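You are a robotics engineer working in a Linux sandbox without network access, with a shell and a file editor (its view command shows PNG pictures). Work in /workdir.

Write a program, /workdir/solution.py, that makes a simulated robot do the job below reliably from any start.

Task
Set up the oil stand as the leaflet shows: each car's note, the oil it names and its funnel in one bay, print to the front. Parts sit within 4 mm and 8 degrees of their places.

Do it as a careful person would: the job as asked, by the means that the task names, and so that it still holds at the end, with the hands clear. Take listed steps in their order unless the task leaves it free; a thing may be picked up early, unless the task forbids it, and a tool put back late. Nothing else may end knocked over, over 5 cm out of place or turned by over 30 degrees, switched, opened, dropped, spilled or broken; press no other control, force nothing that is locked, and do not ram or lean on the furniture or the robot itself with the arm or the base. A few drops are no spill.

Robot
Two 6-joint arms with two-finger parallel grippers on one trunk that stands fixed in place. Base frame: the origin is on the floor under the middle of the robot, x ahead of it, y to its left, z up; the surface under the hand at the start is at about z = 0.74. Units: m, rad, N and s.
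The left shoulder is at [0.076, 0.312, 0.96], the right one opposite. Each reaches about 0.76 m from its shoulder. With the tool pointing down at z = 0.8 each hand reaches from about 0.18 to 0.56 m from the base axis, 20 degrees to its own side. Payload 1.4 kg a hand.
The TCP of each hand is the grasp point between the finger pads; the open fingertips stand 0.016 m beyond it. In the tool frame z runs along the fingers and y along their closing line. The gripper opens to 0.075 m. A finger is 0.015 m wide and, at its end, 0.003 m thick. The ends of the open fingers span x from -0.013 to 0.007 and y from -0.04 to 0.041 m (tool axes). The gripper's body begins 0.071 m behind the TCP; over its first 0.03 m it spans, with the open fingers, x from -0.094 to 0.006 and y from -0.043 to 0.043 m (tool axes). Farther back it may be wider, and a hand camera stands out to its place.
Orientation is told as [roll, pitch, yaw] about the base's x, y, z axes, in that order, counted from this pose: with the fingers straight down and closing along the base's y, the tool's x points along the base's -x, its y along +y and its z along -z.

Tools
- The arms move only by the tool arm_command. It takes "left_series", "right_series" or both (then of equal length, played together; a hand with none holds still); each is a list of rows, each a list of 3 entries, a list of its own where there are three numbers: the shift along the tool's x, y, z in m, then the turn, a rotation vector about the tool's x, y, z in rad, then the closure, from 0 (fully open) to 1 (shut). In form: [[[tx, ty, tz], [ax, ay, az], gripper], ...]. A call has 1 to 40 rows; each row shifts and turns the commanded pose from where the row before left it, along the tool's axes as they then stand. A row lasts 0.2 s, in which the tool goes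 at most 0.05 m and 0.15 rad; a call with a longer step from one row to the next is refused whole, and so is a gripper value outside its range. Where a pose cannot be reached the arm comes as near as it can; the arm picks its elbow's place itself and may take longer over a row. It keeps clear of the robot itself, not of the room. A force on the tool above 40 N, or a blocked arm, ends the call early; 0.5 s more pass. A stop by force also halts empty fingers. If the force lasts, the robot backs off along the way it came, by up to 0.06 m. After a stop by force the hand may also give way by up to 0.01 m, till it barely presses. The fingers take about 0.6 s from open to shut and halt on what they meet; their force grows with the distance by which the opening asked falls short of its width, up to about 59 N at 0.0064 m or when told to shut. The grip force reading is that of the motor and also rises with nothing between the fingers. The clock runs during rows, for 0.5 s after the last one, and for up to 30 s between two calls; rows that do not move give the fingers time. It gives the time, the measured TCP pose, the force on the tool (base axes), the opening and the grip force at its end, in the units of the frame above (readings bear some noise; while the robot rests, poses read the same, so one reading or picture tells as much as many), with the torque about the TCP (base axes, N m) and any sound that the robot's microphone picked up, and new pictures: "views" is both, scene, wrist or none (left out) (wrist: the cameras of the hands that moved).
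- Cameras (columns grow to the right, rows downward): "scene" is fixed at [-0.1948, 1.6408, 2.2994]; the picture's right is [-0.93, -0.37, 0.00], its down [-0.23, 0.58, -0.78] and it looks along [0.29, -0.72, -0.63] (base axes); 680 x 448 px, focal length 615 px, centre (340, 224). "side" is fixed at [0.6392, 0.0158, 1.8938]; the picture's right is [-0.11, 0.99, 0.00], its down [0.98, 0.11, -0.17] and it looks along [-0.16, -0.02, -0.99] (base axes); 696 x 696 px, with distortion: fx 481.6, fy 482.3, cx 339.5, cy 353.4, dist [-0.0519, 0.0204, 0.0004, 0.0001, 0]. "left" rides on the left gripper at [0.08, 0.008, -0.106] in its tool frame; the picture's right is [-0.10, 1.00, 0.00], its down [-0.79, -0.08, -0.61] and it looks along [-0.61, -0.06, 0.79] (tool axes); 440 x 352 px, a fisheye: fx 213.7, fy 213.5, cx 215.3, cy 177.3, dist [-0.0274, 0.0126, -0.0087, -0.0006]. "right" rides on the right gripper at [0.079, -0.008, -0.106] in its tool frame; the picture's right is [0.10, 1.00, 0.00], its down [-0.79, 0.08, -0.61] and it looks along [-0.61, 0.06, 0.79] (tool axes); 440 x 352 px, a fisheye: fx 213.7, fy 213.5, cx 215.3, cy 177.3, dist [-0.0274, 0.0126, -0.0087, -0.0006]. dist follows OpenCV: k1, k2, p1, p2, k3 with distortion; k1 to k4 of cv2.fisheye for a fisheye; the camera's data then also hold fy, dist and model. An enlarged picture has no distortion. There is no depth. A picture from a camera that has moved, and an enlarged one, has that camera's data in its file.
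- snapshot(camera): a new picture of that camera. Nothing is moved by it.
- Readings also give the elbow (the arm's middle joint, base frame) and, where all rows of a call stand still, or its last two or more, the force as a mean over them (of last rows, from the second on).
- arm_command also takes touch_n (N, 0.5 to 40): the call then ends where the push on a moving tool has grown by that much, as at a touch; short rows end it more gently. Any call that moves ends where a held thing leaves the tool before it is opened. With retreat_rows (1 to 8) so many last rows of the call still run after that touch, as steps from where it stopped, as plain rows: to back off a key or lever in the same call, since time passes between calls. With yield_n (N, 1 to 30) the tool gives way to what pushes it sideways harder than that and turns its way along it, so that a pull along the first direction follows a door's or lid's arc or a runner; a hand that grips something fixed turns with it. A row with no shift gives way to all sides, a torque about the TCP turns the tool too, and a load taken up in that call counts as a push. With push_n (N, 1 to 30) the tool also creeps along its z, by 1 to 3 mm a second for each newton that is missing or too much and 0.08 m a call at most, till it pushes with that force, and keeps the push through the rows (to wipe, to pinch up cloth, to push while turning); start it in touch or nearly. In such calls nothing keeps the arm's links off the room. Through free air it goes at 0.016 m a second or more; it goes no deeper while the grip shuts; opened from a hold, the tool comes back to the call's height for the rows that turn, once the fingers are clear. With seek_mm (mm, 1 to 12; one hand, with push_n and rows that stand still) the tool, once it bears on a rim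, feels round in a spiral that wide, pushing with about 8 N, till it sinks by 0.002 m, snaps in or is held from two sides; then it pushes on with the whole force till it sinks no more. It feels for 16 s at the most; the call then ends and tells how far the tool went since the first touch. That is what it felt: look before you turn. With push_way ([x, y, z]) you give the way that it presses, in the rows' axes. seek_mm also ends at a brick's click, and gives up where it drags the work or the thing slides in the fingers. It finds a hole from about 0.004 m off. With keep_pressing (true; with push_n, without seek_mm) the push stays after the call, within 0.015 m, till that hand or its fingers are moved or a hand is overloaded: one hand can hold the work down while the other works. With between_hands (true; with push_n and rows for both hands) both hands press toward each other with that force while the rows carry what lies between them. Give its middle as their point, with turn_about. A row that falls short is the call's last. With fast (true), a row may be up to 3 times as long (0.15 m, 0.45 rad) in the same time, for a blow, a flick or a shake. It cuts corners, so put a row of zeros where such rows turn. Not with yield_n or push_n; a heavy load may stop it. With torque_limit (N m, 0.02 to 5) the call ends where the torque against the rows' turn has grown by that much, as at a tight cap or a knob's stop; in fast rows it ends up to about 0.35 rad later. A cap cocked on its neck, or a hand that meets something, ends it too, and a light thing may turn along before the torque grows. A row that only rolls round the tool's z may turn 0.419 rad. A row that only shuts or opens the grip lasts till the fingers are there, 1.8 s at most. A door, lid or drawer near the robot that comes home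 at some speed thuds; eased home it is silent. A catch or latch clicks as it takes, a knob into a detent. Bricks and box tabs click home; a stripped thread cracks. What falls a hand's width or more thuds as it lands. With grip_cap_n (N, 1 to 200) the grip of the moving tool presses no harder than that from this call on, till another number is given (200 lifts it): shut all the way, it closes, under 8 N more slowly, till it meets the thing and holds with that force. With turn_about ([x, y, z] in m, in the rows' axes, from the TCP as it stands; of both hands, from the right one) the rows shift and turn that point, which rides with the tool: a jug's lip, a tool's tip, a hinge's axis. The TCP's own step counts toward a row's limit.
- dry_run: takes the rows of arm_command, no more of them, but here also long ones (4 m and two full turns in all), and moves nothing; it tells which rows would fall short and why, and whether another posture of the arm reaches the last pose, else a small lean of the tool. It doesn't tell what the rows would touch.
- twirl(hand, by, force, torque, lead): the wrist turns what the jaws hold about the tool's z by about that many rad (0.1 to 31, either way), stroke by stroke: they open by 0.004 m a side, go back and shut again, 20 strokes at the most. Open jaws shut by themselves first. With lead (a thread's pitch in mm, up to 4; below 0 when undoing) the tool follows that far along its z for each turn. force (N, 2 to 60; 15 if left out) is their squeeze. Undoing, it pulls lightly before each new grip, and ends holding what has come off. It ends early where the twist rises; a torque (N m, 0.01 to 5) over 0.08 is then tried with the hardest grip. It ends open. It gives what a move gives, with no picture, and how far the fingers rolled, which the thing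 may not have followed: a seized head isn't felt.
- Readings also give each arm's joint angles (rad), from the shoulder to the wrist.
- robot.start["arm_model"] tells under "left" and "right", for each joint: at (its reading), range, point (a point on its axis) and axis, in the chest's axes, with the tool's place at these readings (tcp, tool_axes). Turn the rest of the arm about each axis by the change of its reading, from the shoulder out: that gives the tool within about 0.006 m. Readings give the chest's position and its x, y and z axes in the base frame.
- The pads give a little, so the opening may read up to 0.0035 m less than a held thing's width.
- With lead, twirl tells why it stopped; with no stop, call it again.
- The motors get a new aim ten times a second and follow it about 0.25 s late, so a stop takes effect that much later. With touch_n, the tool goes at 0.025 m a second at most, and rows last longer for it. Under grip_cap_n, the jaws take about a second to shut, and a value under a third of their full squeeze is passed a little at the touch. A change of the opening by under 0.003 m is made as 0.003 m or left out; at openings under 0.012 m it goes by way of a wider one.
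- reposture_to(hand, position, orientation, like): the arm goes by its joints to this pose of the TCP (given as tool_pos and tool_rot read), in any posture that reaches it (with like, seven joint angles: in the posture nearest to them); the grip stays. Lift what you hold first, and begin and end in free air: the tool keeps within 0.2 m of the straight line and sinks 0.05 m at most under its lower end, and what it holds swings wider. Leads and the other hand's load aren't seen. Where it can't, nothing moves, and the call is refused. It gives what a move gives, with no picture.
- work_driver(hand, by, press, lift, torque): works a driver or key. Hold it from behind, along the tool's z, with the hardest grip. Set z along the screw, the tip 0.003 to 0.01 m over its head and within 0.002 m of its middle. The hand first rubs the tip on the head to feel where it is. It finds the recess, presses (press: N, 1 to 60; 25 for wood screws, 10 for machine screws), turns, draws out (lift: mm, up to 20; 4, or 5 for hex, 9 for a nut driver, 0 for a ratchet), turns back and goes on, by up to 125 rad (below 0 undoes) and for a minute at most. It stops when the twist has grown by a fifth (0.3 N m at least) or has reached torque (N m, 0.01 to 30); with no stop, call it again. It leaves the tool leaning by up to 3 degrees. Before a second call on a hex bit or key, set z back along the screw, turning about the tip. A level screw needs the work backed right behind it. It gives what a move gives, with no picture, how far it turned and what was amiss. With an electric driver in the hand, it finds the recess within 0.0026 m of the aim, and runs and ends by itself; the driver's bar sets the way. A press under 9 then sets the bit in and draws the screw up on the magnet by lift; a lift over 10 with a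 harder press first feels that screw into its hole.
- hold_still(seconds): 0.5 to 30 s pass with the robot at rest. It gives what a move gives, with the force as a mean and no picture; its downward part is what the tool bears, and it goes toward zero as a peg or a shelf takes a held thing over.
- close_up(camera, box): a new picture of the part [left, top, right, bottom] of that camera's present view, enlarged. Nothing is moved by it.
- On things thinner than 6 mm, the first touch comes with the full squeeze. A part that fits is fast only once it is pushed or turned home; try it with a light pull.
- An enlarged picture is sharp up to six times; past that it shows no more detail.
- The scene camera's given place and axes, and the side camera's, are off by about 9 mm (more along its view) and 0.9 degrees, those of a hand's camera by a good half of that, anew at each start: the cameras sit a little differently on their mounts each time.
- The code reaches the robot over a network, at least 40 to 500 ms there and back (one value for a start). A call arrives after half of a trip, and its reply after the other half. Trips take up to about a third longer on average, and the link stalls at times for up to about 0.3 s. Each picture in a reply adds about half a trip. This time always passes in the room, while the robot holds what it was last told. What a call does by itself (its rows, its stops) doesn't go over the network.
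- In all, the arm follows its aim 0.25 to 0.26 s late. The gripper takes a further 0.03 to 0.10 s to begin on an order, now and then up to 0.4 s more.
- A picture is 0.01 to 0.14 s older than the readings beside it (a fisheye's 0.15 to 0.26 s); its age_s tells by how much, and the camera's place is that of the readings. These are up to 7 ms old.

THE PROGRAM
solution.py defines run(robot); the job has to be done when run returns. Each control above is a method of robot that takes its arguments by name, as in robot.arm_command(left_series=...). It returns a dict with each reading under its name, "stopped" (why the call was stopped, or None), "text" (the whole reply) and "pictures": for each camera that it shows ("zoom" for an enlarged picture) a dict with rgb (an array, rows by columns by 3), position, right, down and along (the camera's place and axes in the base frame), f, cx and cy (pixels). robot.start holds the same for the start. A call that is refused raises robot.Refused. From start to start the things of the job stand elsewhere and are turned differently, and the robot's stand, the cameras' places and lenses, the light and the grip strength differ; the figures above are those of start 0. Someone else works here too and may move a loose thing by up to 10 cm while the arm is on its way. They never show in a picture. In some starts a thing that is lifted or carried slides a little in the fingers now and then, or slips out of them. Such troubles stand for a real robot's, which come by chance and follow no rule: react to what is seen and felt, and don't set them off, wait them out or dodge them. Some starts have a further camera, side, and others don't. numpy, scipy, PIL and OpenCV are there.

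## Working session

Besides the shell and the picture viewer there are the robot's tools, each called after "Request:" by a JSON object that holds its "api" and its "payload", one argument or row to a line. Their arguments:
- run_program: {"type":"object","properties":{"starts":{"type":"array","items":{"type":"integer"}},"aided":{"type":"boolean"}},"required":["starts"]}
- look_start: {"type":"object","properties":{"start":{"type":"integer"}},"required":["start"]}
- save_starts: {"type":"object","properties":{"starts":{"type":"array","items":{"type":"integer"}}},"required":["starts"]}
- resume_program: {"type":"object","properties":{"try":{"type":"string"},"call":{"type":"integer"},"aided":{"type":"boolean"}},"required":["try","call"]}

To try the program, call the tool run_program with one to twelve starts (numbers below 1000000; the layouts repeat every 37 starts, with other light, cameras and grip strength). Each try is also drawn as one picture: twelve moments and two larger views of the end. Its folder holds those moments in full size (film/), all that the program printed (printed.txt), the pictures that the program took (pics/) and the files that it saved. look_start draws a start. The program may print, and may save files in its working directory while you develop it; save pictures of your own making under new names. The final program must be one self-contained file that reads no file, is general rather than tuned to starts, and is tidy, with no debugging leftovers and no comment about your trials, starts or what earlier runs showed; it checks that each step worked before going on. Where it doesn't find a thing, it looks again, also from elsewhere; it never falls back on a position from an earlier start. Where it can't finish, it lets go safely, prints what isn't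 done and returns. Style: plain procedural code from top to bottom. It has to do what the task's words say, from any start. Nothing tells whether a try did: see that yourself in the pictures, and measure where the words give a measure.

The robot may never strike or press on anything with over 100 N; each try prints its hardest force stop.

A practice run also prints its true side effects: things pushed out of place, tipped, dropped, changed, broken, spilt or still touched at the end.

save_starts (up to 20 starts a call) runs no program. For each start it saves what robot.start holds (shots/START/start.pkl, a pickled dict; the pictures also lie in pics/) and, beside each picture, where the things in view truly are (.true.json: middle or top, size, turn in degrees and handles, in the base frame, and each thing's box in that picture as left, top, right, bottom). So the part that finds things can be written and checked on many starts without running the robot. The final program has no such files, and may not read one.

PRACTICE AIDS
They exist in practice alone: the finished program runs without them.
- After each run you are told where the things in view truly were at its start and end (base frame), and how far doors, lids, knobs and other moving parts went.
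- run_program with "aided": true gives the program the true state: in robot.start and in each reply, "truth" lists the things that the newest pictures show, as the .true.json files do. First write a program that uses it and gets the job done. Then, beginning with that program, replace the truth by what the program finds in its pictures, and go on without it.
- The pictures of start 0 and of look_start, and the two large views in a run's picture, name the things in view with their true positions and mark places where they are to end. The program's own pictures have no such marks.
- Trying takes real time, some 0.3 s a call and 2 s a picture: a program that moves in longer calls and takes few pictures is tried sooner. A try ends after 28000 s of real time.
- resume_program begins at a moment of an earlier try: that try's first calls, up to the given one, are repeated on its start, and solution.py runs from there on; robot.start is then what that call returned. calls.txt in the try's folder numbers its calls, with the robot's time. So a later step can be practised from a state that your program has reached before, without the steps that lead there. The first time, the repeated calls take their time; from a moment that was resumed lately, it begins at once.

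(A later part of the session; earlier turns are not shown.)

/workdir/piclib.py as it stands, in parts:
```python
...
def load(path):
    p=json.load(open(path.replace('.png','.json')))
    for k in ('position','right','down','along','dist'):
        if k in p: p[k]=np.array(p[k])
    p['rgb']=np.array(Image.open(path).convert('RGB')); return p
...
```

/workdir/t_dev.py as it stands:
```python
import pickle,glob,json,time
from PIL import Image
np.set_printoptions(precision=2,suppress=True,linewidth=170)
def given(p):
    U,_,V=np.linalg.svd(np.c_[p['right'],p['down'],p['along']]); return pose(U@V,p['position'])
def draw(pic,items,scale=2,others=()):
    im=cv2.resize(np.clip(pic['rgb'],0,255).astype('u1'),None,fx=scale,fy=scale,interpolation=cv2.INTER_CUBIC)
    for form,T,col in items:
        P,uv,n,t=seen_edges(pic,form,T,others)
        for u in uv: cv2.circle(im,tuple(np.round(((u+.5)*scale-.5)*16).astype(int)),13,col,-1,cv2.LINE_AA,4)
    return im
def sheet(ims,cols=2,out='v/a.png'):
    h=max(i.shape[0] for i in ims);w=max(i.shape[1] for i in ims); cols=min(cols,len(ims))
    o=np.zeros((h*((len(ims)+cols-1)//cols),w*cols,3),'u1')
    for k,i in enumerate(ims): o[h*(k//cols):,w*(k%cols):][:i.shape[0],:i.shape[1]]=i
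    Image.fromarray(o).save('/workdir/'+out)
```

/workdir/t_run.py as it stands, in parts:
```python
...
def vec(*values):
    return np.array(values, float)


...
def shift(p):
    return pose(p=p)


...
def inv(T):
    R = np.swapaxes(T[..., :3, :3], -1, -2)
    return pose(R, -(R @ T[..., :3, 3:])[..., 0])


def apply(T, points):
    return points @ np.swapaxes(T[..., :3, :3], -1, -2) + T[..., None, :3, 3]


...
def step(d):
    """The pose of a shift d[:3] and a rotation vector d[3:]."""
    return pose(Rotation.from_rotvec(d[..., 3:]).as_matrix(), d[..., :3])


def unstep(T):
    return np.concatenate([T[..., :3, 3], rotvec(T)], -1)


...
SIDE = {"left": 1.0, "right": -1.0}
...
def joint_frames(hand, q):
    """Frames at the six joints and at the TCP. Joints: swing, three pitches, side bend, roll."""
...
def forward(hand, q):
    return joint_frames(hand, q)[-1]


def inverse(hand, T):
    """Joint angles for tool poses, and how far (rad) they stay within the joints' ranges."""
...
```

View /workdir/v/m1.png

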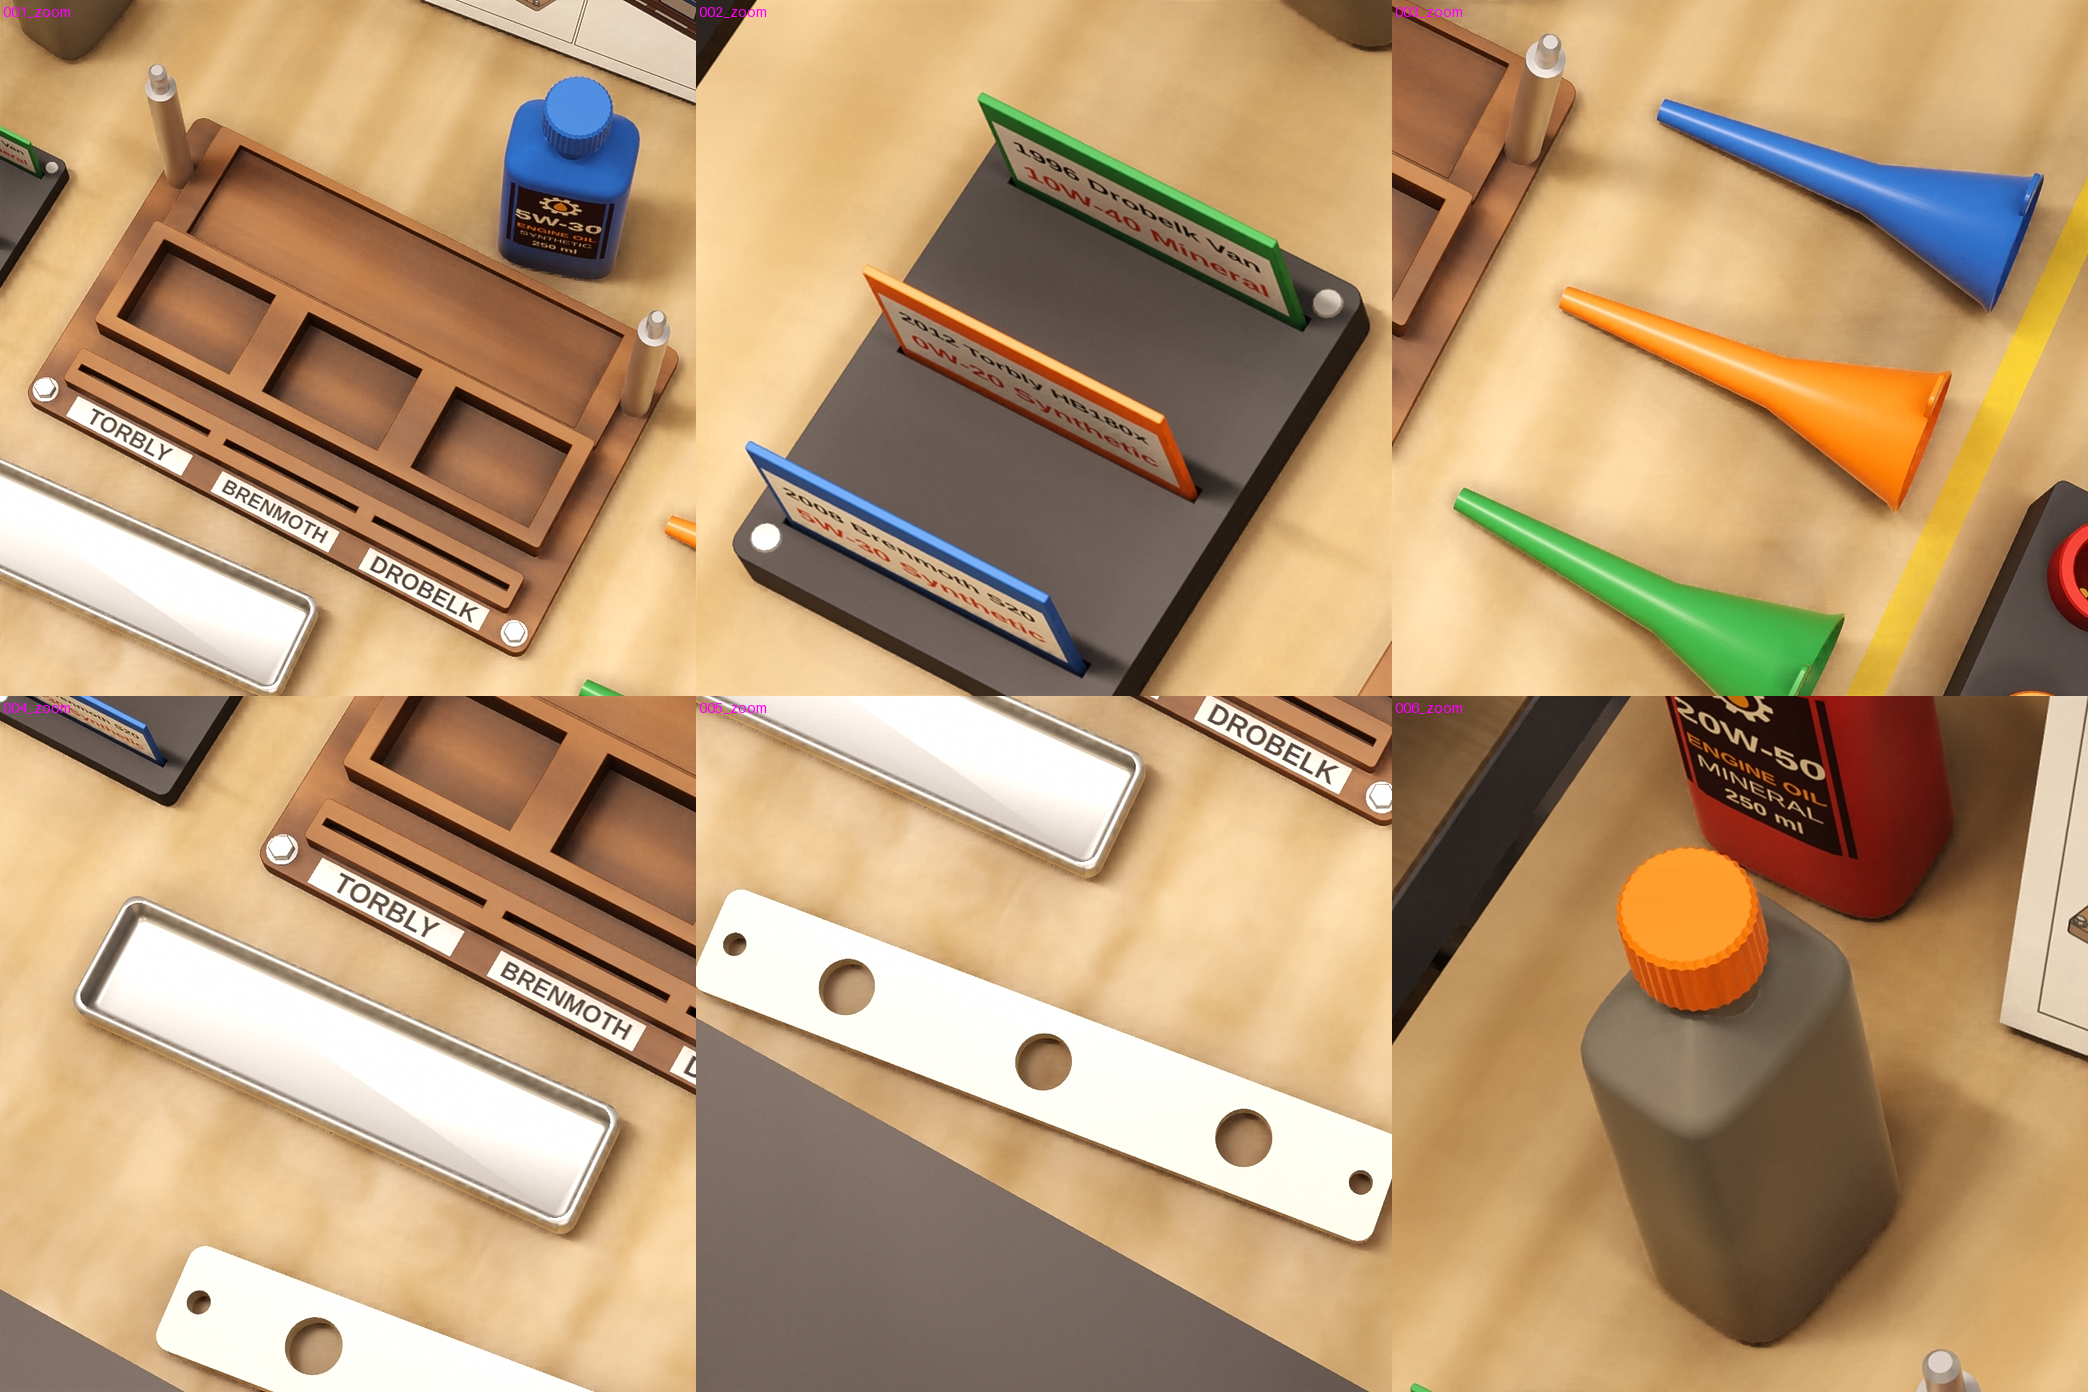

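View /workdir/v/m2.png

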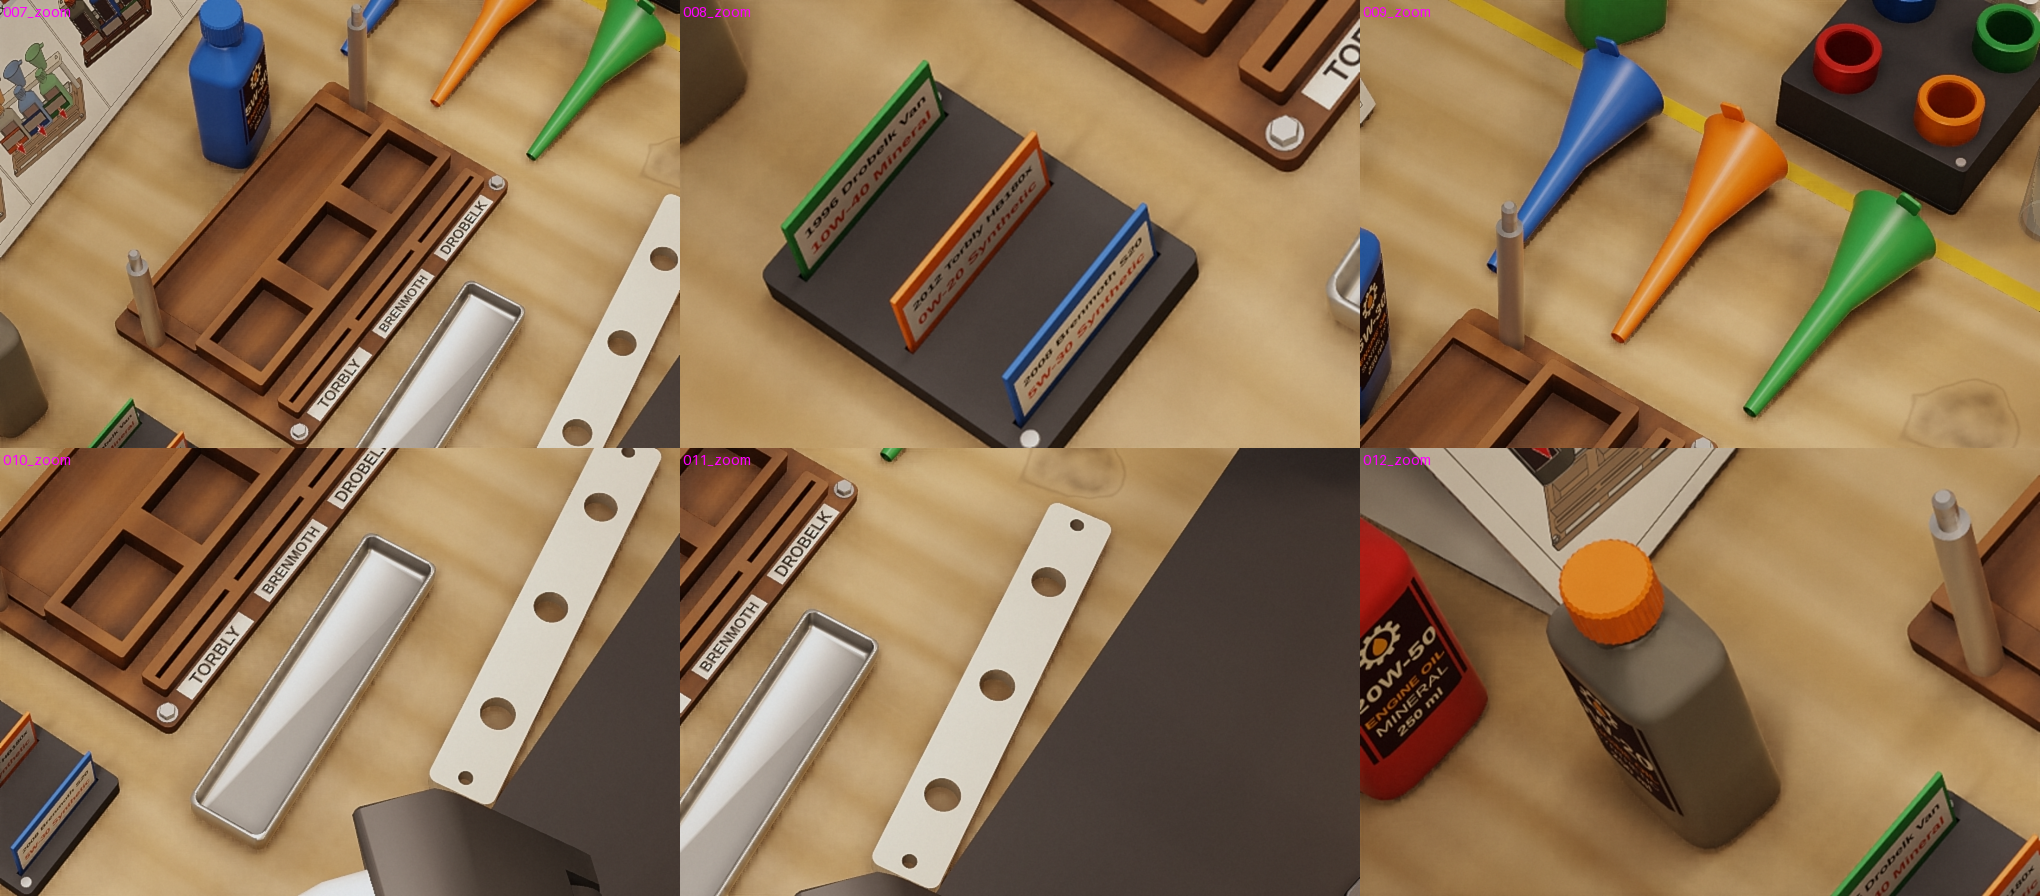

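```bash
cd /workdir && cat > t2.py <<'EOF'
cal=pickle.load(open('v/cal.pkl','rb'))
def grav(h,q):
    F=joint_frames(h,q)
    axes=[F[0][...,:3,2],F[1][...,:3,1],F[2][...,:3,1],F[3][...,:3,1],F[4][...,:3,0],F[5][...,:3,2]]
    P=[f[...,:3,3] for f in F]
    ms=[(1,1.2,(P[1]+P[2])/2),(2,0.9,(P[2]+P[3])/2),(3,0.45,P[4]),(4,0.4,P[4]),(5,0.7,apply(F[6],vec([-0.03,0,-0.1]))[...,0,:])]
    tau=np.zeros(q.shape)
    for j in range(6):
        for k,m,c in ms:
            if k>=j: tau[...,j]+=(np.cross(c-P[j],-9.81*m*Z)*axes[j]).sum(-1)
    return tau
for run,D in cal.items():
  for h in SIDE:
    d=[x for x in D if x['h']==h and x['kind']=='move']
    q=np.array([x['q'] for x in d]); tool=np.array([x['tool'] for x in d]); cam0=np.array([x['cam0'] for x in d]); cam=np.array([x['cam'] for x in d])
    H=np.array([x['H'] for x in d]); q=inverse(h,tool)[0]
    mount=inv(tool)@cam0
    m0=mount[0]
    qc=inverse(h,np.array([x['cmd'] for x in d]))[0]
    dirn=np.sign(np.diff(qc,axis=0,prepend=qc[:1]))
    tau=grav(h,q)
    # noise floor
    W=np.array([np.linalg.cholesky(np.linalg.inv(np.linalg.inv(a)+np.diag([.0003]*3+[.001]*3)**2)).T for a in H])
    def model(x,use):
        dq=x[12:18]*0.03+use[0]*x[18:24]*tau*0.01+use[1]*x[24:30]*dirn*0.01+use[2]*x[30:36]*np.tanh(tau/0.1)*0.01+use[3]*x[36:42]*(q-q.mean(0))*0.02
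        c=vec(.45,0,.75)
        return shift(c)@step(x[:6]*0.01)@shift(-c)@forward(h,q+dq)@m0@step(x[6:12]*0.01),dq
    print(run,h,'mount var',np.abs(unstep(inv(m0)@mount)).max(0)*1e3)
    for use in ((0,0,0,0),(1,0,0,0),(1,1,0,0),(1,0,1,0),(1,1,1,0),(1,1,1,1)):
        def res(x):
            e=unstep(inv(cam)@model(x,use)[0])
            return np.r_[(W@e[...,None]).ravel(),x*0.7]
        r=least_squares(res,np.zeros(42),loss='soft_l1')
        M=model(r.x,use)[0]
        tip=inv(m0)
        e=(M@tip)[:,:3,3]-(cam@tip)[:,:3,3]; er=unstep(inv(cam)@M)[:,3:]
        print(use,'cost %.0f'%r.cost,'tip rms',e.std(0)*1e3,'rot',np.degrees(er.std(0)))
        if use in((1,1,1,0),(1,1,1,1)):
            print('  base',r.x[:3]*10,np.degrees(r.x[3:6]*.01),'mount',r.x[6:9]*10,np.degrees(r.x[9:12]*.01)); print('  off',np.degrees(r.x[12:18]*.03),'sag',np.degrees(r.x[18:24]*.01),'\n  dirn',np.degrees(r.x[24:30]*.01),'gsign',np.degrees(r.x[30:36]*.01),'gain',r.x[36:42]*2)
    print('tau range',tau.min(0),tau.max(0))
EOF
cat p_geom.py p_shapes.py p_vision.py t_dev.py t2.py > t_run.py && python t_run.py
```

```text
007_start2 left mount var [1.91 1.06 1.02 4.32 3.02 3.09]
(0, 0, 0, 0) cost 56 tip rms [1.25 0.85 0.75] rot [0.3  0.22 0.17]
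(1, 0, 0, 0) cost 53 tip rms [1.29 0.82 0.77] rot [0.31 0.23 0.16]
(1, 1, 0, 0) cost 31 tip rms [1.17 0.72 0.75] rot [0.31 0.2  0.13]
(1, 0, 1, 0) cost 52 tip rms [1.29 0.82 0.78] rot [0.31 0.24 0.16]
(1, 1, 1, 0) cost 29 tip rms [1.2  0.7  0.74] rot [0.3  0.2  0.13]
  base [-7.05 -0.44  6.32] [-0.2  -0.36  0.06] mount [5.91 3.51 4.6 ] [0.46 0.48 0.14]
  off [-0.5   0.39  0.29 -1.71  1.77  1.03] sag [-0.    0.    0.06  0.03  0.14 -0.  ] 
  dirn [-0.11  0.05  0.06  0.03 -0.01 -0.06] gsign [0.   0.04 0.03 0.1  0.11 0.05] gain [0. 0. 0. 0. 0. 0.]
(1, 1, 1, 1) cost 27 tip rms [1.25 0.69 0.74] rot [0.29 0.19 0.14]
  base [-6.65 -0.41  8.44] [-0.3  -0.49  0.06] mount [5.92 2.68 5.79] [0.44 0.5  0.15]
  off [-0.52  0.49  0.   -1.63  1.77  1.05] sag [ 0.    0.    0.11  0.07 -0.3  -0.  ] 
  dirn [-0.11  0.03  0.04  0.02 -0.01 -0.04] gsign [-0.    0.05  0.    0.13  0.09  0.07] gain [ 0.11  0.36  0.23  0.1  -0.78 -0.07]
tau range [ 0.    3.73  4.8  -0.12 -0.27 -0.06] [ 0.   11.63  5.78  0.99  0.34  0.05]
007_start2 right mount var [1.81 1.29 1.06 3.24 2.93 2.28]
(0, 0, 0, 0) cost 154 tip rms [1.7  1.09 3.57] rot [0.26 0.74 0.19]
(1, 0, 0, 0) cost 151 tip rms [1.67 1.04 3.69] rot [0.25 0.75 0.18]
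(1, 1, 0, 0) cost 139 tip rms [1.68 1.06 3.77] rot [0.23 0.75 0.18]
(1, 0, 1, 0) cost 147 tip rms [1.61 0.91 3.64] rot [0.23 0.71 0.16]
(1, 1, 1, 0) cost 134 tip rms [1.63 0.93 3.65] rot [0.22 0.7  0.16]
  base [-21.95  -3.24   5.35] [ 0.14 -0.14 -0.12] mount [ 7.46 -6.21  8.62] [0.35 0.25 0.  ]
  off [ 0.13 -0.11  0.14 -5.25  0.71  0.95] sag [ 0.    0.04 -0.04  0.24  0.42  0.01] 
  dirn [-0.05 -0.03 -0.03  0.    0.08  0.02] gsign [-0.   -0.01  0.02  0.93  0.19  0.25] gain [0. 0. 0. 0. 0. 0.]
(1, 1, 1, 1) cost 126 tip rms [1.76 0.88 2.76] rot [0.24 0.6  0.15]
  base [-22.1   -4.39   3.19] [-0.01 -0.04 -0.08] mount [ 7.25 -5.6   7.77] [0.37 0.26 0.03]
  off [ 0.26 -5.17  2.86 -5.32  0.69  0.79] sag [-0.    0.69 -0.62  0.62  0.46 -0.02] 
  dirn [-0.1  -0.02 -0.01  0.02  0.02  0.05] gsign [-0.   -0.26  0.21  0.85  0.2  -0.01] gain [ 0.23 -8.18  0.11  0.26  0.67 -0.12]
tau range [ 0.    4.87  4.91  0.05 -0.33 -0.05] [ 0.   11.38  5.7   0.84  0.19  0.05]
007_start6 left mount var [0.68 1.04 0.71 2.63 1.84 3.39]
(0, 0, 0, 0) cost 116 tip rms [1.43 1.16 1.32] rot [0.36 0.28 0.15]
(1, 0, 0, 0) cost 113 tip rms [1.48 1.16 1.35] rot [0.35 0.29 0.15]
(1, 1, 0, 0) cost 89 tip rms [1.41 0.98 1.31] rot [0.35 0.26 0.16]
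(1, 0, 1, 0) cost 111 tip rms [1.5  1.18 1.37] rot [0.34 0.3  0.15]
(1, 1, 1, 0) cost 89 tip rms [1.41 0.99 1.31] rot [0.35 0.27 0.16]
  base [9.44 2.02 6.88] [-0.17 -0.92 -0.15] mount [2.31 0.86 6.72] [-0.01  0.29  0.02]
  off [ 0.32  0.77 -0.65  2.62 -0.67  1.43] sag [-0.    0.03  0.18 -0.1   0.16  0.01] 
  dirn [-0.11 -0.02  0.04  0.04 -0.04 -0.02] gsign [-0.    0.08 -0.07  0.42  0.06  0.04] gain [0. 0. 0. 0. 0. 0.]
(1, 1, 1, 1) cost 85 tip rms [1.38 1.05 1.29] rot [0.34 0.27 0.16]
  base [9.8  1.97 7.83] [-0.22 -1.   -0.16] mount [2.31 0.12 7.73] [-0.04  0.3   0.03]
  off [ 0.29  2.38 -1.86  2.66 -0.65  1.45] sag [-0.   -0.17  0.42 -0.38 -0.09  0.02] 
  dirn [-0.11 -0.03  0.02  0.03 -0.02 -0.02] gsign [-0.    0.2  -0.17  0.65 -0.    0.1 ] gain [ 0.09  2.57  0.11 -0.14 -0.74  0.02]
tau range [ 0.    3.88  4.94  0.16 -0.37 -0.04] [ 0.   11.62  5.78  0.98  0.24  0.05]
007_start6 right mount var [1.37 0.96 0.7  2.58 2.54 1.29]
(0, 0, 0, 0) cost 271 tip rms [3.72 1.64 3.87] rot [0.77 0.87 0.23]
(1, 0, 0, 0) cost 268 tip rms [3.71 1.62 3.82] rot [0.77 0.88 0.22]
(1, 1, 0, 0) cost 259 tip rms [3.62 1.55 3.85] rot [0.78 0.88 0.21]
(1, 0, 1, 0) cost 267 tip rms [3.72 1.62 3.82] rot [0.77 0.88 0.21]
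(1, 1, 1, 0) cost 253 tip rms [3.62 1.56 3.83] rot [0.77 0.88 0.21]
  base [ 5.11 -3.75  5.71] [-0.07 -0.35  0.18] mount [ 1.27 -7.13  4.04] [0.25 0.06 0.27]
  off [ 0.11  0.25 -0.09  1.51 -0.34 -2.02] sag [-0.    0.04  0.1   0.48 -0.46 -0.03] 
  dirn [-0.07 -0.06 -0.03  0.01  0.03 -0.04] gsign [-0.    0.03 -0.01  0.02  0.27 -0.13] gain [0. 0. 0. 0. 0. 0.]
(1, 1, 1, 1) cost 251 tip rms [3.67 1.56 3.64] rot [0.76 0.86 0.21]
  base [ 5.95 -3.6   5.85] [-0.08 -0.43  0.19] mount [ 1.18 -7.15  4.2 ] [0.25 0.06 0.27]
  off [ 0.11  1.68 -0.9   1.62 -0.3  -2.05] sag [ 0.   -0.15  0.29  0.28 -0.68 -0.03] 
  dirn [-0.07 -0.07 -0.04  0.01  0.04 -0.02] gsign [ 0.    0.16 -0.09  0.05  0.27 -0.12] gain [ 0.09  2.37 -0.05 -0.13 -0.27 -0.03]
tau range [ 0.    3.53  4.99  0.26 -0.3  -0.06] [ 0.   11.89  5.8   1.05  0.28  0.05]
007_start27 left mount var [0.87 1.34 1.11 1.9  1.89 1.93]
(0, 0, 0, 0) cost 57 tip rms [0.81 0.74 0.75] rot [0.2  0.19 0.15]
(1, 0, 0, 0) cost 45 tip rms [0.8  0.81 0.75] rot [0.18 0.19 0.15]
(1, 1, 0, 0) cost 27 tip rms [0.72 0.69 0.72] rot [0.18 0.18 0.12]
(1, 0, 1, 0) cost 41 tip rms [0.83 0.73 0.72] rot [0.18 0.19 0.14]
(1, 1, 1, 0) cost 24 tip rms [0.74 0.66 0.7 ] rot [0.18 0.17 0.11]
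  base [3.59 2.32 5.26] [ 0.02 -0.82  0.  ] mount [-6.83 -0.07 -3.22] [0.25 0.43 0.16]
  off [ 1.12  0.57  0.09  1.04 -2.83  1.58] sag [-0.    0.03  0.03  0.11  0.73  0.02] 
  dirn [-0.12 -0.01 -0.02 -0.02 -0.05 -0.02] gsign [0.   0.06 0.01 0.12 0.05 0.12] gain [0. 0. 0. 0. 0. 0.]
(1, 1, 1, 1) cost 23 tip rms [0.7  0.68 0.71] rot [0.18 0.17 0.11]
  base [4.01 2.05 5.19] [-0.01 -0.86  0.  ] mount [-6.85 -0.29 -2.94] [0.22 0.43 0.17]
  off [ 1.12  0.37  0.26  1.22 -2.85  1.58] sag [ 0.    0.05 -0.01  0.01  0.46  0.02] 
  dirn [-0.12 -0.   -0.01 -0.   -0.05 -0.04] gsign [0.   0.04 0.03 0.12 0.04 0.16] gain [ 0.16 -0.52 -0.32 -0.66 -0.29  0.02]
tau range [ 0.    2.72  4.62 -0.25 -0.34 -0.04] [0.   9.52 5.61 0.76 0.19 0.04]
007_start27 right mount var [1.07 0.94 0.94 1.48 1.16 2.48]
(0, 0, 0, 0) cost 64 tip rms [1.21 1.25 0.81] rot [0.18 0.23 0.2 ]
(1, 0, 0, 0) cost 58 tip rms [1.14 1.17 0.83] rot [0.17 0.22 0.21]
(1, 1, 0, 0) cost 36 tip rms [1.1  1.07 0.82] rot [0.17 0.2  0.19]
(1, 0, 1, 0) cost 53 tip rms [1.13 1.11 0.84] rot [0.16 0.22 0.21]
(1, 1, 1, 0) cost 34 tip rms [1.1  1.04 0.83] rot [0.17 0.2  0.19]
  base [-20.32  -0.51   6.79] [ 0.37 -0.09 -0.13] mount [ 0.92  0.98 -0.53] [0.24 0.14 0.03]
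  off [ 0.57 -0.4  -0.41 -4.4  -0.78  0.54] sag [-0.    0.05  0.13  0.16  0.59 -0.01] 
  dirn [-0.08 -0.    0.01  0.02  0.03 -0.04] gsign [ 0.   -0.04 -0.05 -0.01  0.13  0.08] gain [0. 0. 0. 0. 0. 0.]
(1, 1, 1, 1) cost 30 tip rms [1.09 1.06 0.77] rot [0.18 0.22 0.19]
  base [-20.1   -0.56   5.25] [ 0.4  -0.15 -0.13] mount [ 0.84  1.2  -0.52] [0.22 0.16 0.04]
  off [ 0.58 -0.94 -0.23 -3.97 -0.79  0.53] sag [-0.    0.13  0.02  0.01  0.15 -0.02] 
  dirn [-0.05  0.02  0.04  0.03  0.07 -0.05] gsign [ 0.   -0.1  -0.03  0.02  0.15 -0.05] gain [-0.31 -1.29 -0.44 -0.94 -0.54 -0.08]
tau range [ 0.    5.62  4.76 -0.04 -0.38 -0.06] [ 0.   11.3   5.68  0.87  0.22  0.05]
```

```bash
cd /workdir && cat > t3.py <<'EOF'
cal=pickle.load(open('v/cal.pkl','rb'))
for run,D in cal.items():
  for h in SIDE:
    d=[x for x in D if x['h']==h and x['kind']=='move']
    qr=np.array([x['q'] for x in d]); tool=np.array([x['tool'] for x in d]); cam0=np.array([x['cam0'] for x in d]); cam=np.array([x['cam'] for x in d])
    H=np.array([x['H'] for x in d])
    mount=inv(tool)@cam0
    m0=mount[0]@step(unstep(inv(mount[0])@mount).mean(0))
    qs={'tool':inverse(h,tool)[0],'cam':inverse(h,cam0@inv(m0))[0],'joint':qr}
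    print(run,h,'tool-cam',np.degrees((qs['tool']-qs['cam']).std(0)),'tool-j',np.degrees((qs['tool']-qr).std(0)),'cam-j',np.degrees((qs['cam']-qr).std(0)), 'mean',np.degrees((qs['tool']-qr).mean(0)))
    qc=inverse(h,np.array([x['cmd'] for x in d]))[0]
    dirn=np.sign(np.diff(qc,axis=0,prepend=qc[:1]))
    W=np.array([np.linalg.cholesky(np.linalg.inv(np.linalg.inv(a)+np.diag([.0003]*3+[.001]*3)**2)).T for a in H])
    for name,q in qs.items():
      for kind in (0,1):
        def model(x):
            dq=x[12:18]*0.03+x[18:24]*dirn*0.002
            c=vec(.45,0,.75)
            F=forward(h,q+dq)
            if kind==1:
                F[:,:3,3]=forward(h,q+x[24:30]*0.01+x[18:24]*dirn*0.002)[:,:3,3]
            return shift(c)@step(x[:6]*0.01)@shift(-c)@F@m0@step(x[6:12]*0.01)
        def res(x):
            e=unstep(inv(cam)@model(x))
            return np.r_[(W@e[...,None]).ravel(),x*0.7]
        r=least_squares(res,np.zeros(30),loss='cauchy',f_scale=2)
        M=model(r.x)
        tip=inv(m0)
        e=(M@tip)[:,:3,3]-(cam@tip)[:,:3,3]; er=unstep(inv(cam)@M)[:,3:]
        print('  ',name,kind,'cost %.0f'%r.cost,'tip med',np.median(np.abs(e),0)*1.48e3,'rot',np.degrees(np.median(np.abs(er),0)*1.48),'base',r.x[:3]*10,'off',np.degrees(r.x[12:18]*.03), np.degrees(r.x[24:30]*.01) if kind else '')
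    bad=np.linalg.norm(e,axis=1)>0.004
    print('   bad',np.nonzero(bad)[0],e[bad]*1e3,[round(d[i]['met'],2) for i in np.nonzero(bad)[0]], 'met med',np.median([x['met'] for x in d]))
EOF
cat p_geom.py p_shapes.py p_vision.py t_dev.py t3.py > t_run.py && python t_run.py
```

```text
007_start2 left tool-cam [0.09 0.12 0.22 0.17 0.05 0.08] tool-j [0.03 0.09 0.14 0.09 0.05 0.05] cam-j [0.09 0.08 0.14 0.12 0.05 0.08] mean [ 0.   -0.02  0.03 -0.04  0.    0.02]
   tool 0 cost 35 tip med [0.86 0.96 1.04] rot [0.32 0.24 0.14] base [-7.48 -0.04  2.28] off [-0.5   0.27  0.45 -1.44  1.76  1.01] 
   tool 1 cost 36 tip med [0.84 0.81 1.05] rot [0.32 0.23 0.11] base [-8.22 -1.77  2.54] off [-0.18 -0.26 -0.26 -0.26  1.73  0.97] [-0.34  0.35  0.41 -1.25  1.91 -0.03]
   cam 0 cost 35 tip med [0.92 1.17 0.94] rot [0.28 0.24 0.15] base [-8.4   0.22  1.62] off [-0.42  0.35  0.37 -1.39  1.73  0.96] 
   cam 1 cost 36 tip med [0.86 0.92 1.01] rot [0.29 0.24 0.12] base [-8.97 -1.31  1.88] off [-0.05 -0.23 -0.23 -0.23  1.76  0.85] [-0.34  0.38  0.37 -1.24  1.89 -0.03]
   joint 0 cost 43 tip med [1.01 1.19 0.91] rot [0.28 0.25 0.17] base [-6.72  0.22  2.9 ] off [-0.57  0.39  0.44 -1.47  1.77  1.12] 
   joint 1 cost 44 tip med [0.97 1.03 0.95] rot [0.27 0.26 0.15] base [-7.63 -1.7   3.19] off [-0.23 -0.23 -0.23 -0.23  1.72  1.09] [-0.39  0.45  0.44 -1.29  1.97 -0.03]
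   bad [12] [[-3.86 -2.15 -1.75]] [np.float64(0.69)] met med 0.72813569889862
007_start2 right tool-cam [0.03 0.12 0.26 0.13 0.05 0.04] tool-j [0.03 0.05 0.09 0.08 0.05 0.05] cam-j [0.04 0.11 0.26 0.12 0.04 0.04] mean [-0.01 -0.    0.03 -0.02 -0.01  0.01]
   tool 0 cost 91 tip med [1.02 0.81 0.82] rot [0.22 0.19 0.19] base [-26.21  -3.85   1.47] off [ 0.01  0.43 -0.71 -4.2   0.63  1.1 ] 
   tool 1 cost 93 tip med [0.82 0.84 0.59] rot [0.22 0.21 0.16] base [-25.17  -3.38   0.94] off [ 0.06 -1.55 -1.55 -1.55  0.56  1.11] [ 0.01  0.47 -0.84 -3.66  0.81  0.03]
   cam 0 cost 86 tip med [1.01 0.8  0.7 ] rot [0.26 0.18 0.18] base [-27.01  -2.76   1.32] off [ 0.09  0.4  -0.73 -4.17  0.61  1.11] 
   cam 1 cost 88 tip med [0.84 0.83 0.67] rot [0.23 0.22 0.17] base [-25.85  -1.76   0.67] off [ 0.14 -1.56 -1.56 -1.56  0.62  1.07] [ 0.03  0.49 -0.92 -3.51  0.69  0.02]
   joint 0 cost 102 tip med [0.97 0.98 0.79] rot [0.22 0.15 0.18] base [-25.11  -3.58   1.31] off [ 0.03  0.51 -0.8  -4.03  0.65  1.08] 
   joint 1 cost 102 tip med [0.88 0.84 0.55] rot [0.19 0.18 0.15] base [-23.55  -2.55   1.06] off [-0.02 -1.52 -1.52 -1.52  0.63  1.13] [ 0.05  0.71 -1.09 -3.12  0.67  0.06]
   bad [ 2 14] [[ -4.39  -3.24  -7.29]
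 [ -9.18  -1.51 -18.83]] [np.float64(0.68), np.float64(0.64)] met med 0.7048645174827685
007_start6 left tool-cam [0.05 0.07 0.14 0.09 0.05 0.06] tool-j [0.04 0.06 0.09 0.07 0.05 0.05] cam-j [0.04 0.07 0.12 0.06 0.04 0.06] mean [ 0.01 -0.01  0.04 -0.03 -0.01 -0.  ]
   tool 0 cost 76 tip med [1.35 0.81 0.77] rot [0.24 0.16 0.17] base [8.4  2.38 5.99] off [ 0.31  1.16  0.18  2.84 -0.64  1.36] 
   tool 1 cost 79 tip med [1.13 0.94 0.93] rot [0.23 0.15 0.18] base [9.47 3.18 6.24] off [ 0.13  1.37  1.37  1.37 -0.61  1.39] [ 0.2   1.21  0.18  3.01 -0.73 -0.04]
   cam 0 cost 75 tip med [1.37 0.74 0.78] rot [0.23 0.18 0.16] base [8.55 1.61 5.4 ] off [ 0.31  1.15  0.18  2.88 -0.64  1.34] 
   cam 1 cost 78 tip med [1.18 0.96 0.94] rot [0.23 0.18 0.16] base [9.56 2.45 5.69] off [ 0.08  1.38  1.38  1.38 -0.66  1.41] [ 0.22  1.2   0.18  3.02 -0.71 -0.03]
   joint 0 cost 88 tip med [1.23 0.86 0.56] rot [0.24 0.18 0.15] base [8.04 2.97 6.4 ] off [ 0.3   1.29 -0.02  2.96 -0.64  1.4 ] 
   joint 1 cost 90 tip med [1.17 0.88 0.75] rot [0.24 0.19 0.16] base [9.27 3.68 6.93] off [ 0.08  1.38  1.38  1.38 -0.58  1.46] [ 0.2   1.38 -0.01  3.13 -0.83 -0.05]
   bad [9] [[-4.55  1.68 -4.81]] [np.float64(0.77)] met med 0.7528708775986055
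007_start6 right tool-cam [0.05 0.23 0.46 0.25 0.05 0.05] tool-j [0.04 0.06 0.08 0.08 0.06 0.05] cam-j [0.05 0.22 0.47 0.26 0.04 0.04] mean [ 0.01  0.01  0.01 -0.01  0.   -0.  ]
   tool 0 cost 125 tip med [0.82 0.64 1.07] rot [0.2  0.3  0.21] base [ 5.92 -4.33  3.31] off [ 0.18  0.58  0.67  1.56 -0.3  -2.18] 
   tool 1 cost 127 tip med [0.78 0.71 1.07] rot [0.2  0.28 0.22] base [ 4.96 -4.19  2.87] off [ 0.1   0.93  0.93  0.93 -0.26 -2.19] [ 0.1   0.45  0.76  1.33 -0.35 -0.01]
   cam 0 cost 123 tip med [0.97 0.7  1.09] rot [0.2  0.29 0.21] base [ 5.45 -4.89  2.75] off [ 0.19  0.59  0.47  1.79 -0.34 -2.19] 
   cam 1 cost 124 tip med [1.03 0.65 1.18] rot [0.2  0.27 0.21] base [ 4.17 -4.91  2.32] off [ 0.06  0.96  0.96  0.96 -0.35 -2.15] [ 0.11  0.39  0.63  1.4  -0.32  0.  ]
   joint 0 cost 136 tip med [0.96 1.   1.15] rot [0.19 0.24 0.24] base [ 5.74 -3.65  3.36] off [ 0.15  0.55  0.66  1.64 -0.31 -2.1 ] 
   joint 1 cost 138 tip med [1.01 0.96 1.17] rot [0.19 0.23 0.24] base [ 4.93 -3.52  3.12] off [ 0.05  0.95  0.95  0.95 -0.35 -2.06] [ 0.09  0.44  0.73  1.47 -0.27  0.  ]
   bad [6 8 9] [[  0.33  -1.36  -4.02]
 [ 16.02   7.16  14.87]
 [ -9.37  -2.02 -12.05]] [np.float64(0.69), np.float64(0.72), np.float64(0.71)] met med 0.6711584973802822
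007_start27 left tool-cam [0.04 0.08 0.11 0.09 0.04 0.06] tool-j [0.04 0.04 0.07 0.06 0.05 0.06] cam-j [0.06 0.06 0.09 0.06 0.05 0.04] mean [ 0.    0.   -0.02  0.02  0.01 -0.  ]
   tool 0 cost 35 tip med [0.92 0.48 0.77] rot [0.27 0.2  0.13] base [3.3  2.89 0.04] off [ 1.05  0.81 -0.21  1.54 -2.83  1.66] 
   tool 1 cost 39 tip med [0.84 0.43 0.7 ] rot [0.25 0.21 0.12] base [5.48 5.82 0.84] off [ 0.51  0.72  0.72  0.72 -2.9   1.75] [ 0.66  0.78 -0.03  1.35 -2.77  0.02]
   cam 0 cost 32 tip med [0.82 0.6  0.69] rot [0.25 0.16 0.14] base [ 2.88  2.63 -0.74] off [ 1.06  0.73 -0.14  1.46 -2.83  1.65] 
   cam 1 cost 37 tip med [0.75 0.51 0.7 ] rot [0.22 0.17 0.14] base [ 5.09  5.55 -0.48] off [ 0.58  0.67  0.67  0.67 -2.9   1.69] [ 0.63  0.69 -0.02  1.38 -2.72  0.02]
   joint 0 cost 43 tip med [0.9  0.48 0.79] rot [0.23 0.19 0.13] base [2.99 2.77 1.3 ] off [ 1.12  0.79 -0.01  1.33 -2.86  1.58] 
   joint 1 cost 47 tip med [0.97 0.5  0.76] rot [0.21 0.2  0.13] base [5.18 5.9  1.76] off [ 0.6   0.71  0.71  0.71 -2.93  1.64] [ 0.68  0.7   0.16  1.11 -2.75  0.02]
   bad [] [] [] met med 0.7318621766895423
007_start27 right tool-cam [0.05 0.08 0.16 0.11 0.05 0.07] tool-j [0.04 0.05 0.09 0.07 0.05 0.05] cam-j [0.07 0.08 0.18 0.11 0.04 0.07] mean [ 0.01  0.   -0.01  0.03 -0.03  0.  ]
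   tool 0 cost 45 tip med [0.96 0.77 0.63] rot [0.15 0.18 0.13] base [-22.85  -1.75   3.26] off [ 0.47  0.11 -0.18 -4.34 -0.78  0.61] 
   tool 1 cost 47 tip med [0.81 0.65 0.54] rot [0.16 0.18 0.13] base [-22.88   0.67   4.22] off [ 0.19 -1.5  -1.5  -1.5  -0.78  0.67] [ 0.34  0.32 -0.21 -3.94 -0.88  0.01]
   cam 0 cost 45 tip med [1.05 0.76 0.67] rot [0.18 0.2  0.15] base [-23.75  -2.21   4.19] off [ 0.47  0.21 -0.2  -4.38 -0.8   0.61] 
   cam 1 cost 46 tip med [0.88 0.65 0.51] rot [0.15 0.2  0.13] base [-23.54   0.14   5.22] off [ 0.25 -1.5  -1.5  -1.5  -0.85  0.64] [ 0.31  0.46 -0.27 -3.87 -0.76  0.  ]
   joint 0 cost 60 tip med [0.91 1.04 0.89] rot [0.17 0.19 0.13] base [-23.77  -2.06   3.58] off [ 0.48  0.04 -0.08 -4.46 -0.86  0.65] 
   joint 1 cost 63 tip med [0.76 0.98 0.81] rot [0.17 0.19 0.13] base [-24.08   0.07   4.01] off [ 0.29 -1.52 -1.52 -1.52 -0.86  0.63] [ 0.28  0.18 -0.15 -4.12 -0.88  0.01]
   bad [22] [[-3.11  2.53  0.12]] [np.float64(0.68)] met med 0.6667710060688778
```

```bash
cd /workdir && cat > t4.py <<'EOF'
import matplotlib; matplotlib.use('Agg'); import matplotlib.pyplot as plt
cal=pickle.load(open('v/cal.pkl','rb'))
fig,ax=plt.subplots(6,6,figsize=(18,11)); r=0
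for run,D in cal.items():
  for h in SIDE:
    d=[x for x in D if x['h']==h and x['kind']=='move']
    q=inverse(h,np.array([x['tool'] for x in d]))[0]; qc=inverse(h,np.array([x['cmd'] for x in d]))[0]
    dq=np.diff(qc,axis=0); e=(q-qc)[1:]
    for j in range(6):
        ax[r,j].scatter(np.degrees(dq[:,j]),np.degrees(e[:,j]),c=qc[1:,1],s=14); ax[r,j].grid()
    r+=1
plt.tight_layout(); plt.savefig('v/a.png',dpi=80)
EOF
cat p_geom.py p_shapes.py p_vision.py t_dev.py t4.py > t_run.py && python t_run.py
```

```text
Traceback (most recent call last):
  File "/workdir/t_run.py", line 326, in <module>
    import matplotlib; matplotlib.use('Agg'); import matplotlib.pyplot as plt
    ^^^^^^^^^^^^^^^^^
ModuleNotFoundError: No module named 'matplotlib'
```

```bash
cd /workdir && cat > t4.py <<'EOF'
cal=pickle.load(open('v/cal.pkl','rb'))
for run,D in cal.items():
  for h in SIDE:
    d=[x for x in D if x['h']==h and x['kind']=='move']
    q=inverse(h,np.array([x['tool'] for x in d]))[0]; qc=inverse(h,np.array([x['cmd'] for x in d]))[0]
    dq=np.degrees(np.diff(qc,axis=0)); e=np.degrees((q-qc)[1:])
    s=''
    for j in range(6):
        p=dq[:,j]>2;n=dq[:,j]<-2
        s+=' | %+.2f(%.2f) %+.2f(%.2f)'%(e[p,j].mean(),e[p,j].std(),e[n,j].mean(),e[n,j].std())
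    print(run[4:],h[0],s)
EOF
cat p_geom.py p_shapes.py p_vision.py t_dev.py t4.py > t_run.py && python t_run.py; python - <<'EOF'
import pickle
L=pickle.load(open('/workdir/runs/007_start2/log.pkl','rb'))
for l in L[3:6]:
    if l[0]=='move': print(l[2]['text'][:1500]); print()
EOF
```

```text
start2 l  | -0.05(0.14) +0.20(0.16) | -0.64(0.39) +0.25(0.13) | +0.00(0.38) +0.83(0.74) | -0.37(0.51) +0.12(0.32) | -0.40(0.08) +0.20(0.08) | -0.33(0.16) +0.07(0.11)
start2 r  | -0.20(0.09) +0.18(0.09) | -0.09(0.15) +0.38(0.22) | -0.46(0.23) -0.43(0.44) | +0.30(0.32) +0.26(0.23) | -0.25(0.16) +0.35(0.16) | -0.27(0.16) +0.11(0.19)
start6 l  | -0.20(0.14) -0.09(0.13) | -0.45(0.35) +0.25(0.23) | -0.18(0.33) +0.57(0.55) | -0.32(0.38) +0.19(0.18) | -0.08(0.16) +0.21(0.12) | -0.09(0.19) +0.37(0.22)
start6 r  | +0.01(0.26) +0.19(0.18) | -0.37(0.27) +0.32(0.29) | -0.35(0.61) +0.45(0.47) | -0.51(1.01) +0.30(0.38) | -0.31(0.15) +0.13(0.22) | -0.14(0.20) +0.24(0.17)
start27 l  | -0.18(0.16) +0.05(0.09) | -0.35(0.23) +0.24(0.14) | -0.33(0.22) +0.33(0.36) | -0.27(0.29) +0.22(0.19) | -0.30(0.13) +0.17(0.16) | -0.17(0.10) +0.28(0.14)
start27 r  | -0.30(0.11) -0.03(0.14) | -0.60(0.49) +0.19(0.16) | -0.08(0.26) +0.75(0.77) | -0.26(0.47) +0.15(0.12) | -0.09(0.18) +0.24(0.11) | -0.16(0.17) +0.30(0.17)
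clock: 9.1
left_tool_pos: [0.2004, 0.4223, 1.0223]
left_tool_rot: [0.014, 0.005, 0.0]
left_contact_force: [0.1, 0.2, 0.3]
left_mean force: [0.48, 0.09, 0.28]
left_torque: [0.04, 0.01, 0.02]
left_gripper_width: 0.075
left_grasp_force: 0.1
left_joint angles: [-0.574, -0.183, 0.0, 1.824, 1.497, 1.585, -0.574]
left_elbow: [0.036, 0.285, 1.2199]
right_tool_pos: [0.4588, -0.0733, 0.9873]
right_tool_rot: [0.103, -0.274, 0.405]
right_contact_force: [-0.9, -0.8, -1.6]
right_mean force: [-1.64, -0.85, -0.87]
right_torque: [-0.01, 0.03, 0.02]
right_gripper_width: 0.075
right_grasp_force: 0.2
right_joint angles: [0.48, 0.707, 0.0, 0.827, 1.326, 1.489, 0.073]
right_elbow: [0.2301, -0.2121, 1.1611]
right joints allow a turn about the tool's z of: [1.92, -2.094]
chest position: [-0.0002, 0.0001, 0.96]
chest axes: [[1.0, 0.0, 0.0], [0.0, 1.0, 0.0], [0.0, 0.0, 1.0]]

clock: 12.7
left_tool_pos: [0.2003, 0.4222, 1.0223]
left_tool_rot: [0.014, 0.005, 0.002]
left_contact_force: [0.6, 0.0, 0.7]
left_mean force: [0.4, -0.25, 0.33]
left_torque: [0.01, 0.03, 0.0]
left_gripper_width: 0.075
left_grasp_force: 0.0
left_joint angles: [-0.574, -0.183, 0.0, 1.824, 1.497, 1.585, -0.574]
left_elbow: [0.036, 0.285, 1.2199]
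right_tool_pos: [0.3526, -0.0805, 0.9721]
right_tool_rot: [0.551, 0.302, -1.054]
right_contact_force: [0.4, -0.1, -0.3]
right_mean force: [0.82, 0.19, 0.05]
right_torque: [-0.01, -0.01, -0.05]
right_gripper_width: 0.075
right_grasp_force: 0.2
right_joint angles: [0.38, -0.089, 0.0, 2.159, 0.532, 1.243, 1.611]
right_elbow: [0.057, -0.3009, 1.223]
right joints allow a turn about the tool's z of: [0.349, -3.84]
chest position: [-0.0002, 0.0001, 0.96]
chest axes: [[1.0, 0.0, 0.0], [0.0, 1.0, 0.0], [0.0, 0.0, 1.0]]

clock: 15.0
left_tool_pos: [0.2003, 0.4222, 1.0223]
left_tool_rot: [0.012, 0.005, 0.002]
left_contact_force: [1.0, -0.5, 0.6]
left_mean force: [0.55, 0.1, 0.24]
left_torque: [0.04, 0.02, 0.02]
left_gripper_width: 0.075
left_grasp_force: 0.1
left_joint angles: [-0.574, -0.183, 0.0, 1.824, 1.497, 1.585, -0.574]
left_elbow: [0.036, 0.285, 1.2199]
right_tool_pos: [0.492, -0.0724, 0.9439]
right_tool_rot: [0.031, 0.163, -1.307]
right_contact_force: [1.7, 0.9, 1.4]
right_mean force: [-0.07, 0.22, 0.3]
right_torque: [-0.02, 0.01, 0.02]
right_gripper_width: 0.075
right_grasp_force: 0.0
right_joint angles: [0.342, 0.866, 0.0, 0.773, 1.459, 1.412, 1.656]
right_elbow: [0.268, -0.226, 1.131]
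right joints allow a turn about the tool's z of: [0.349, -0.175]
chest position: [-0.0002, 0.0001, 0.96]
chest axes: [[1.0, 0.0, 0.0], [0.0, 1.0, 0.0], [0.0, 0.0, 1.0]]
```

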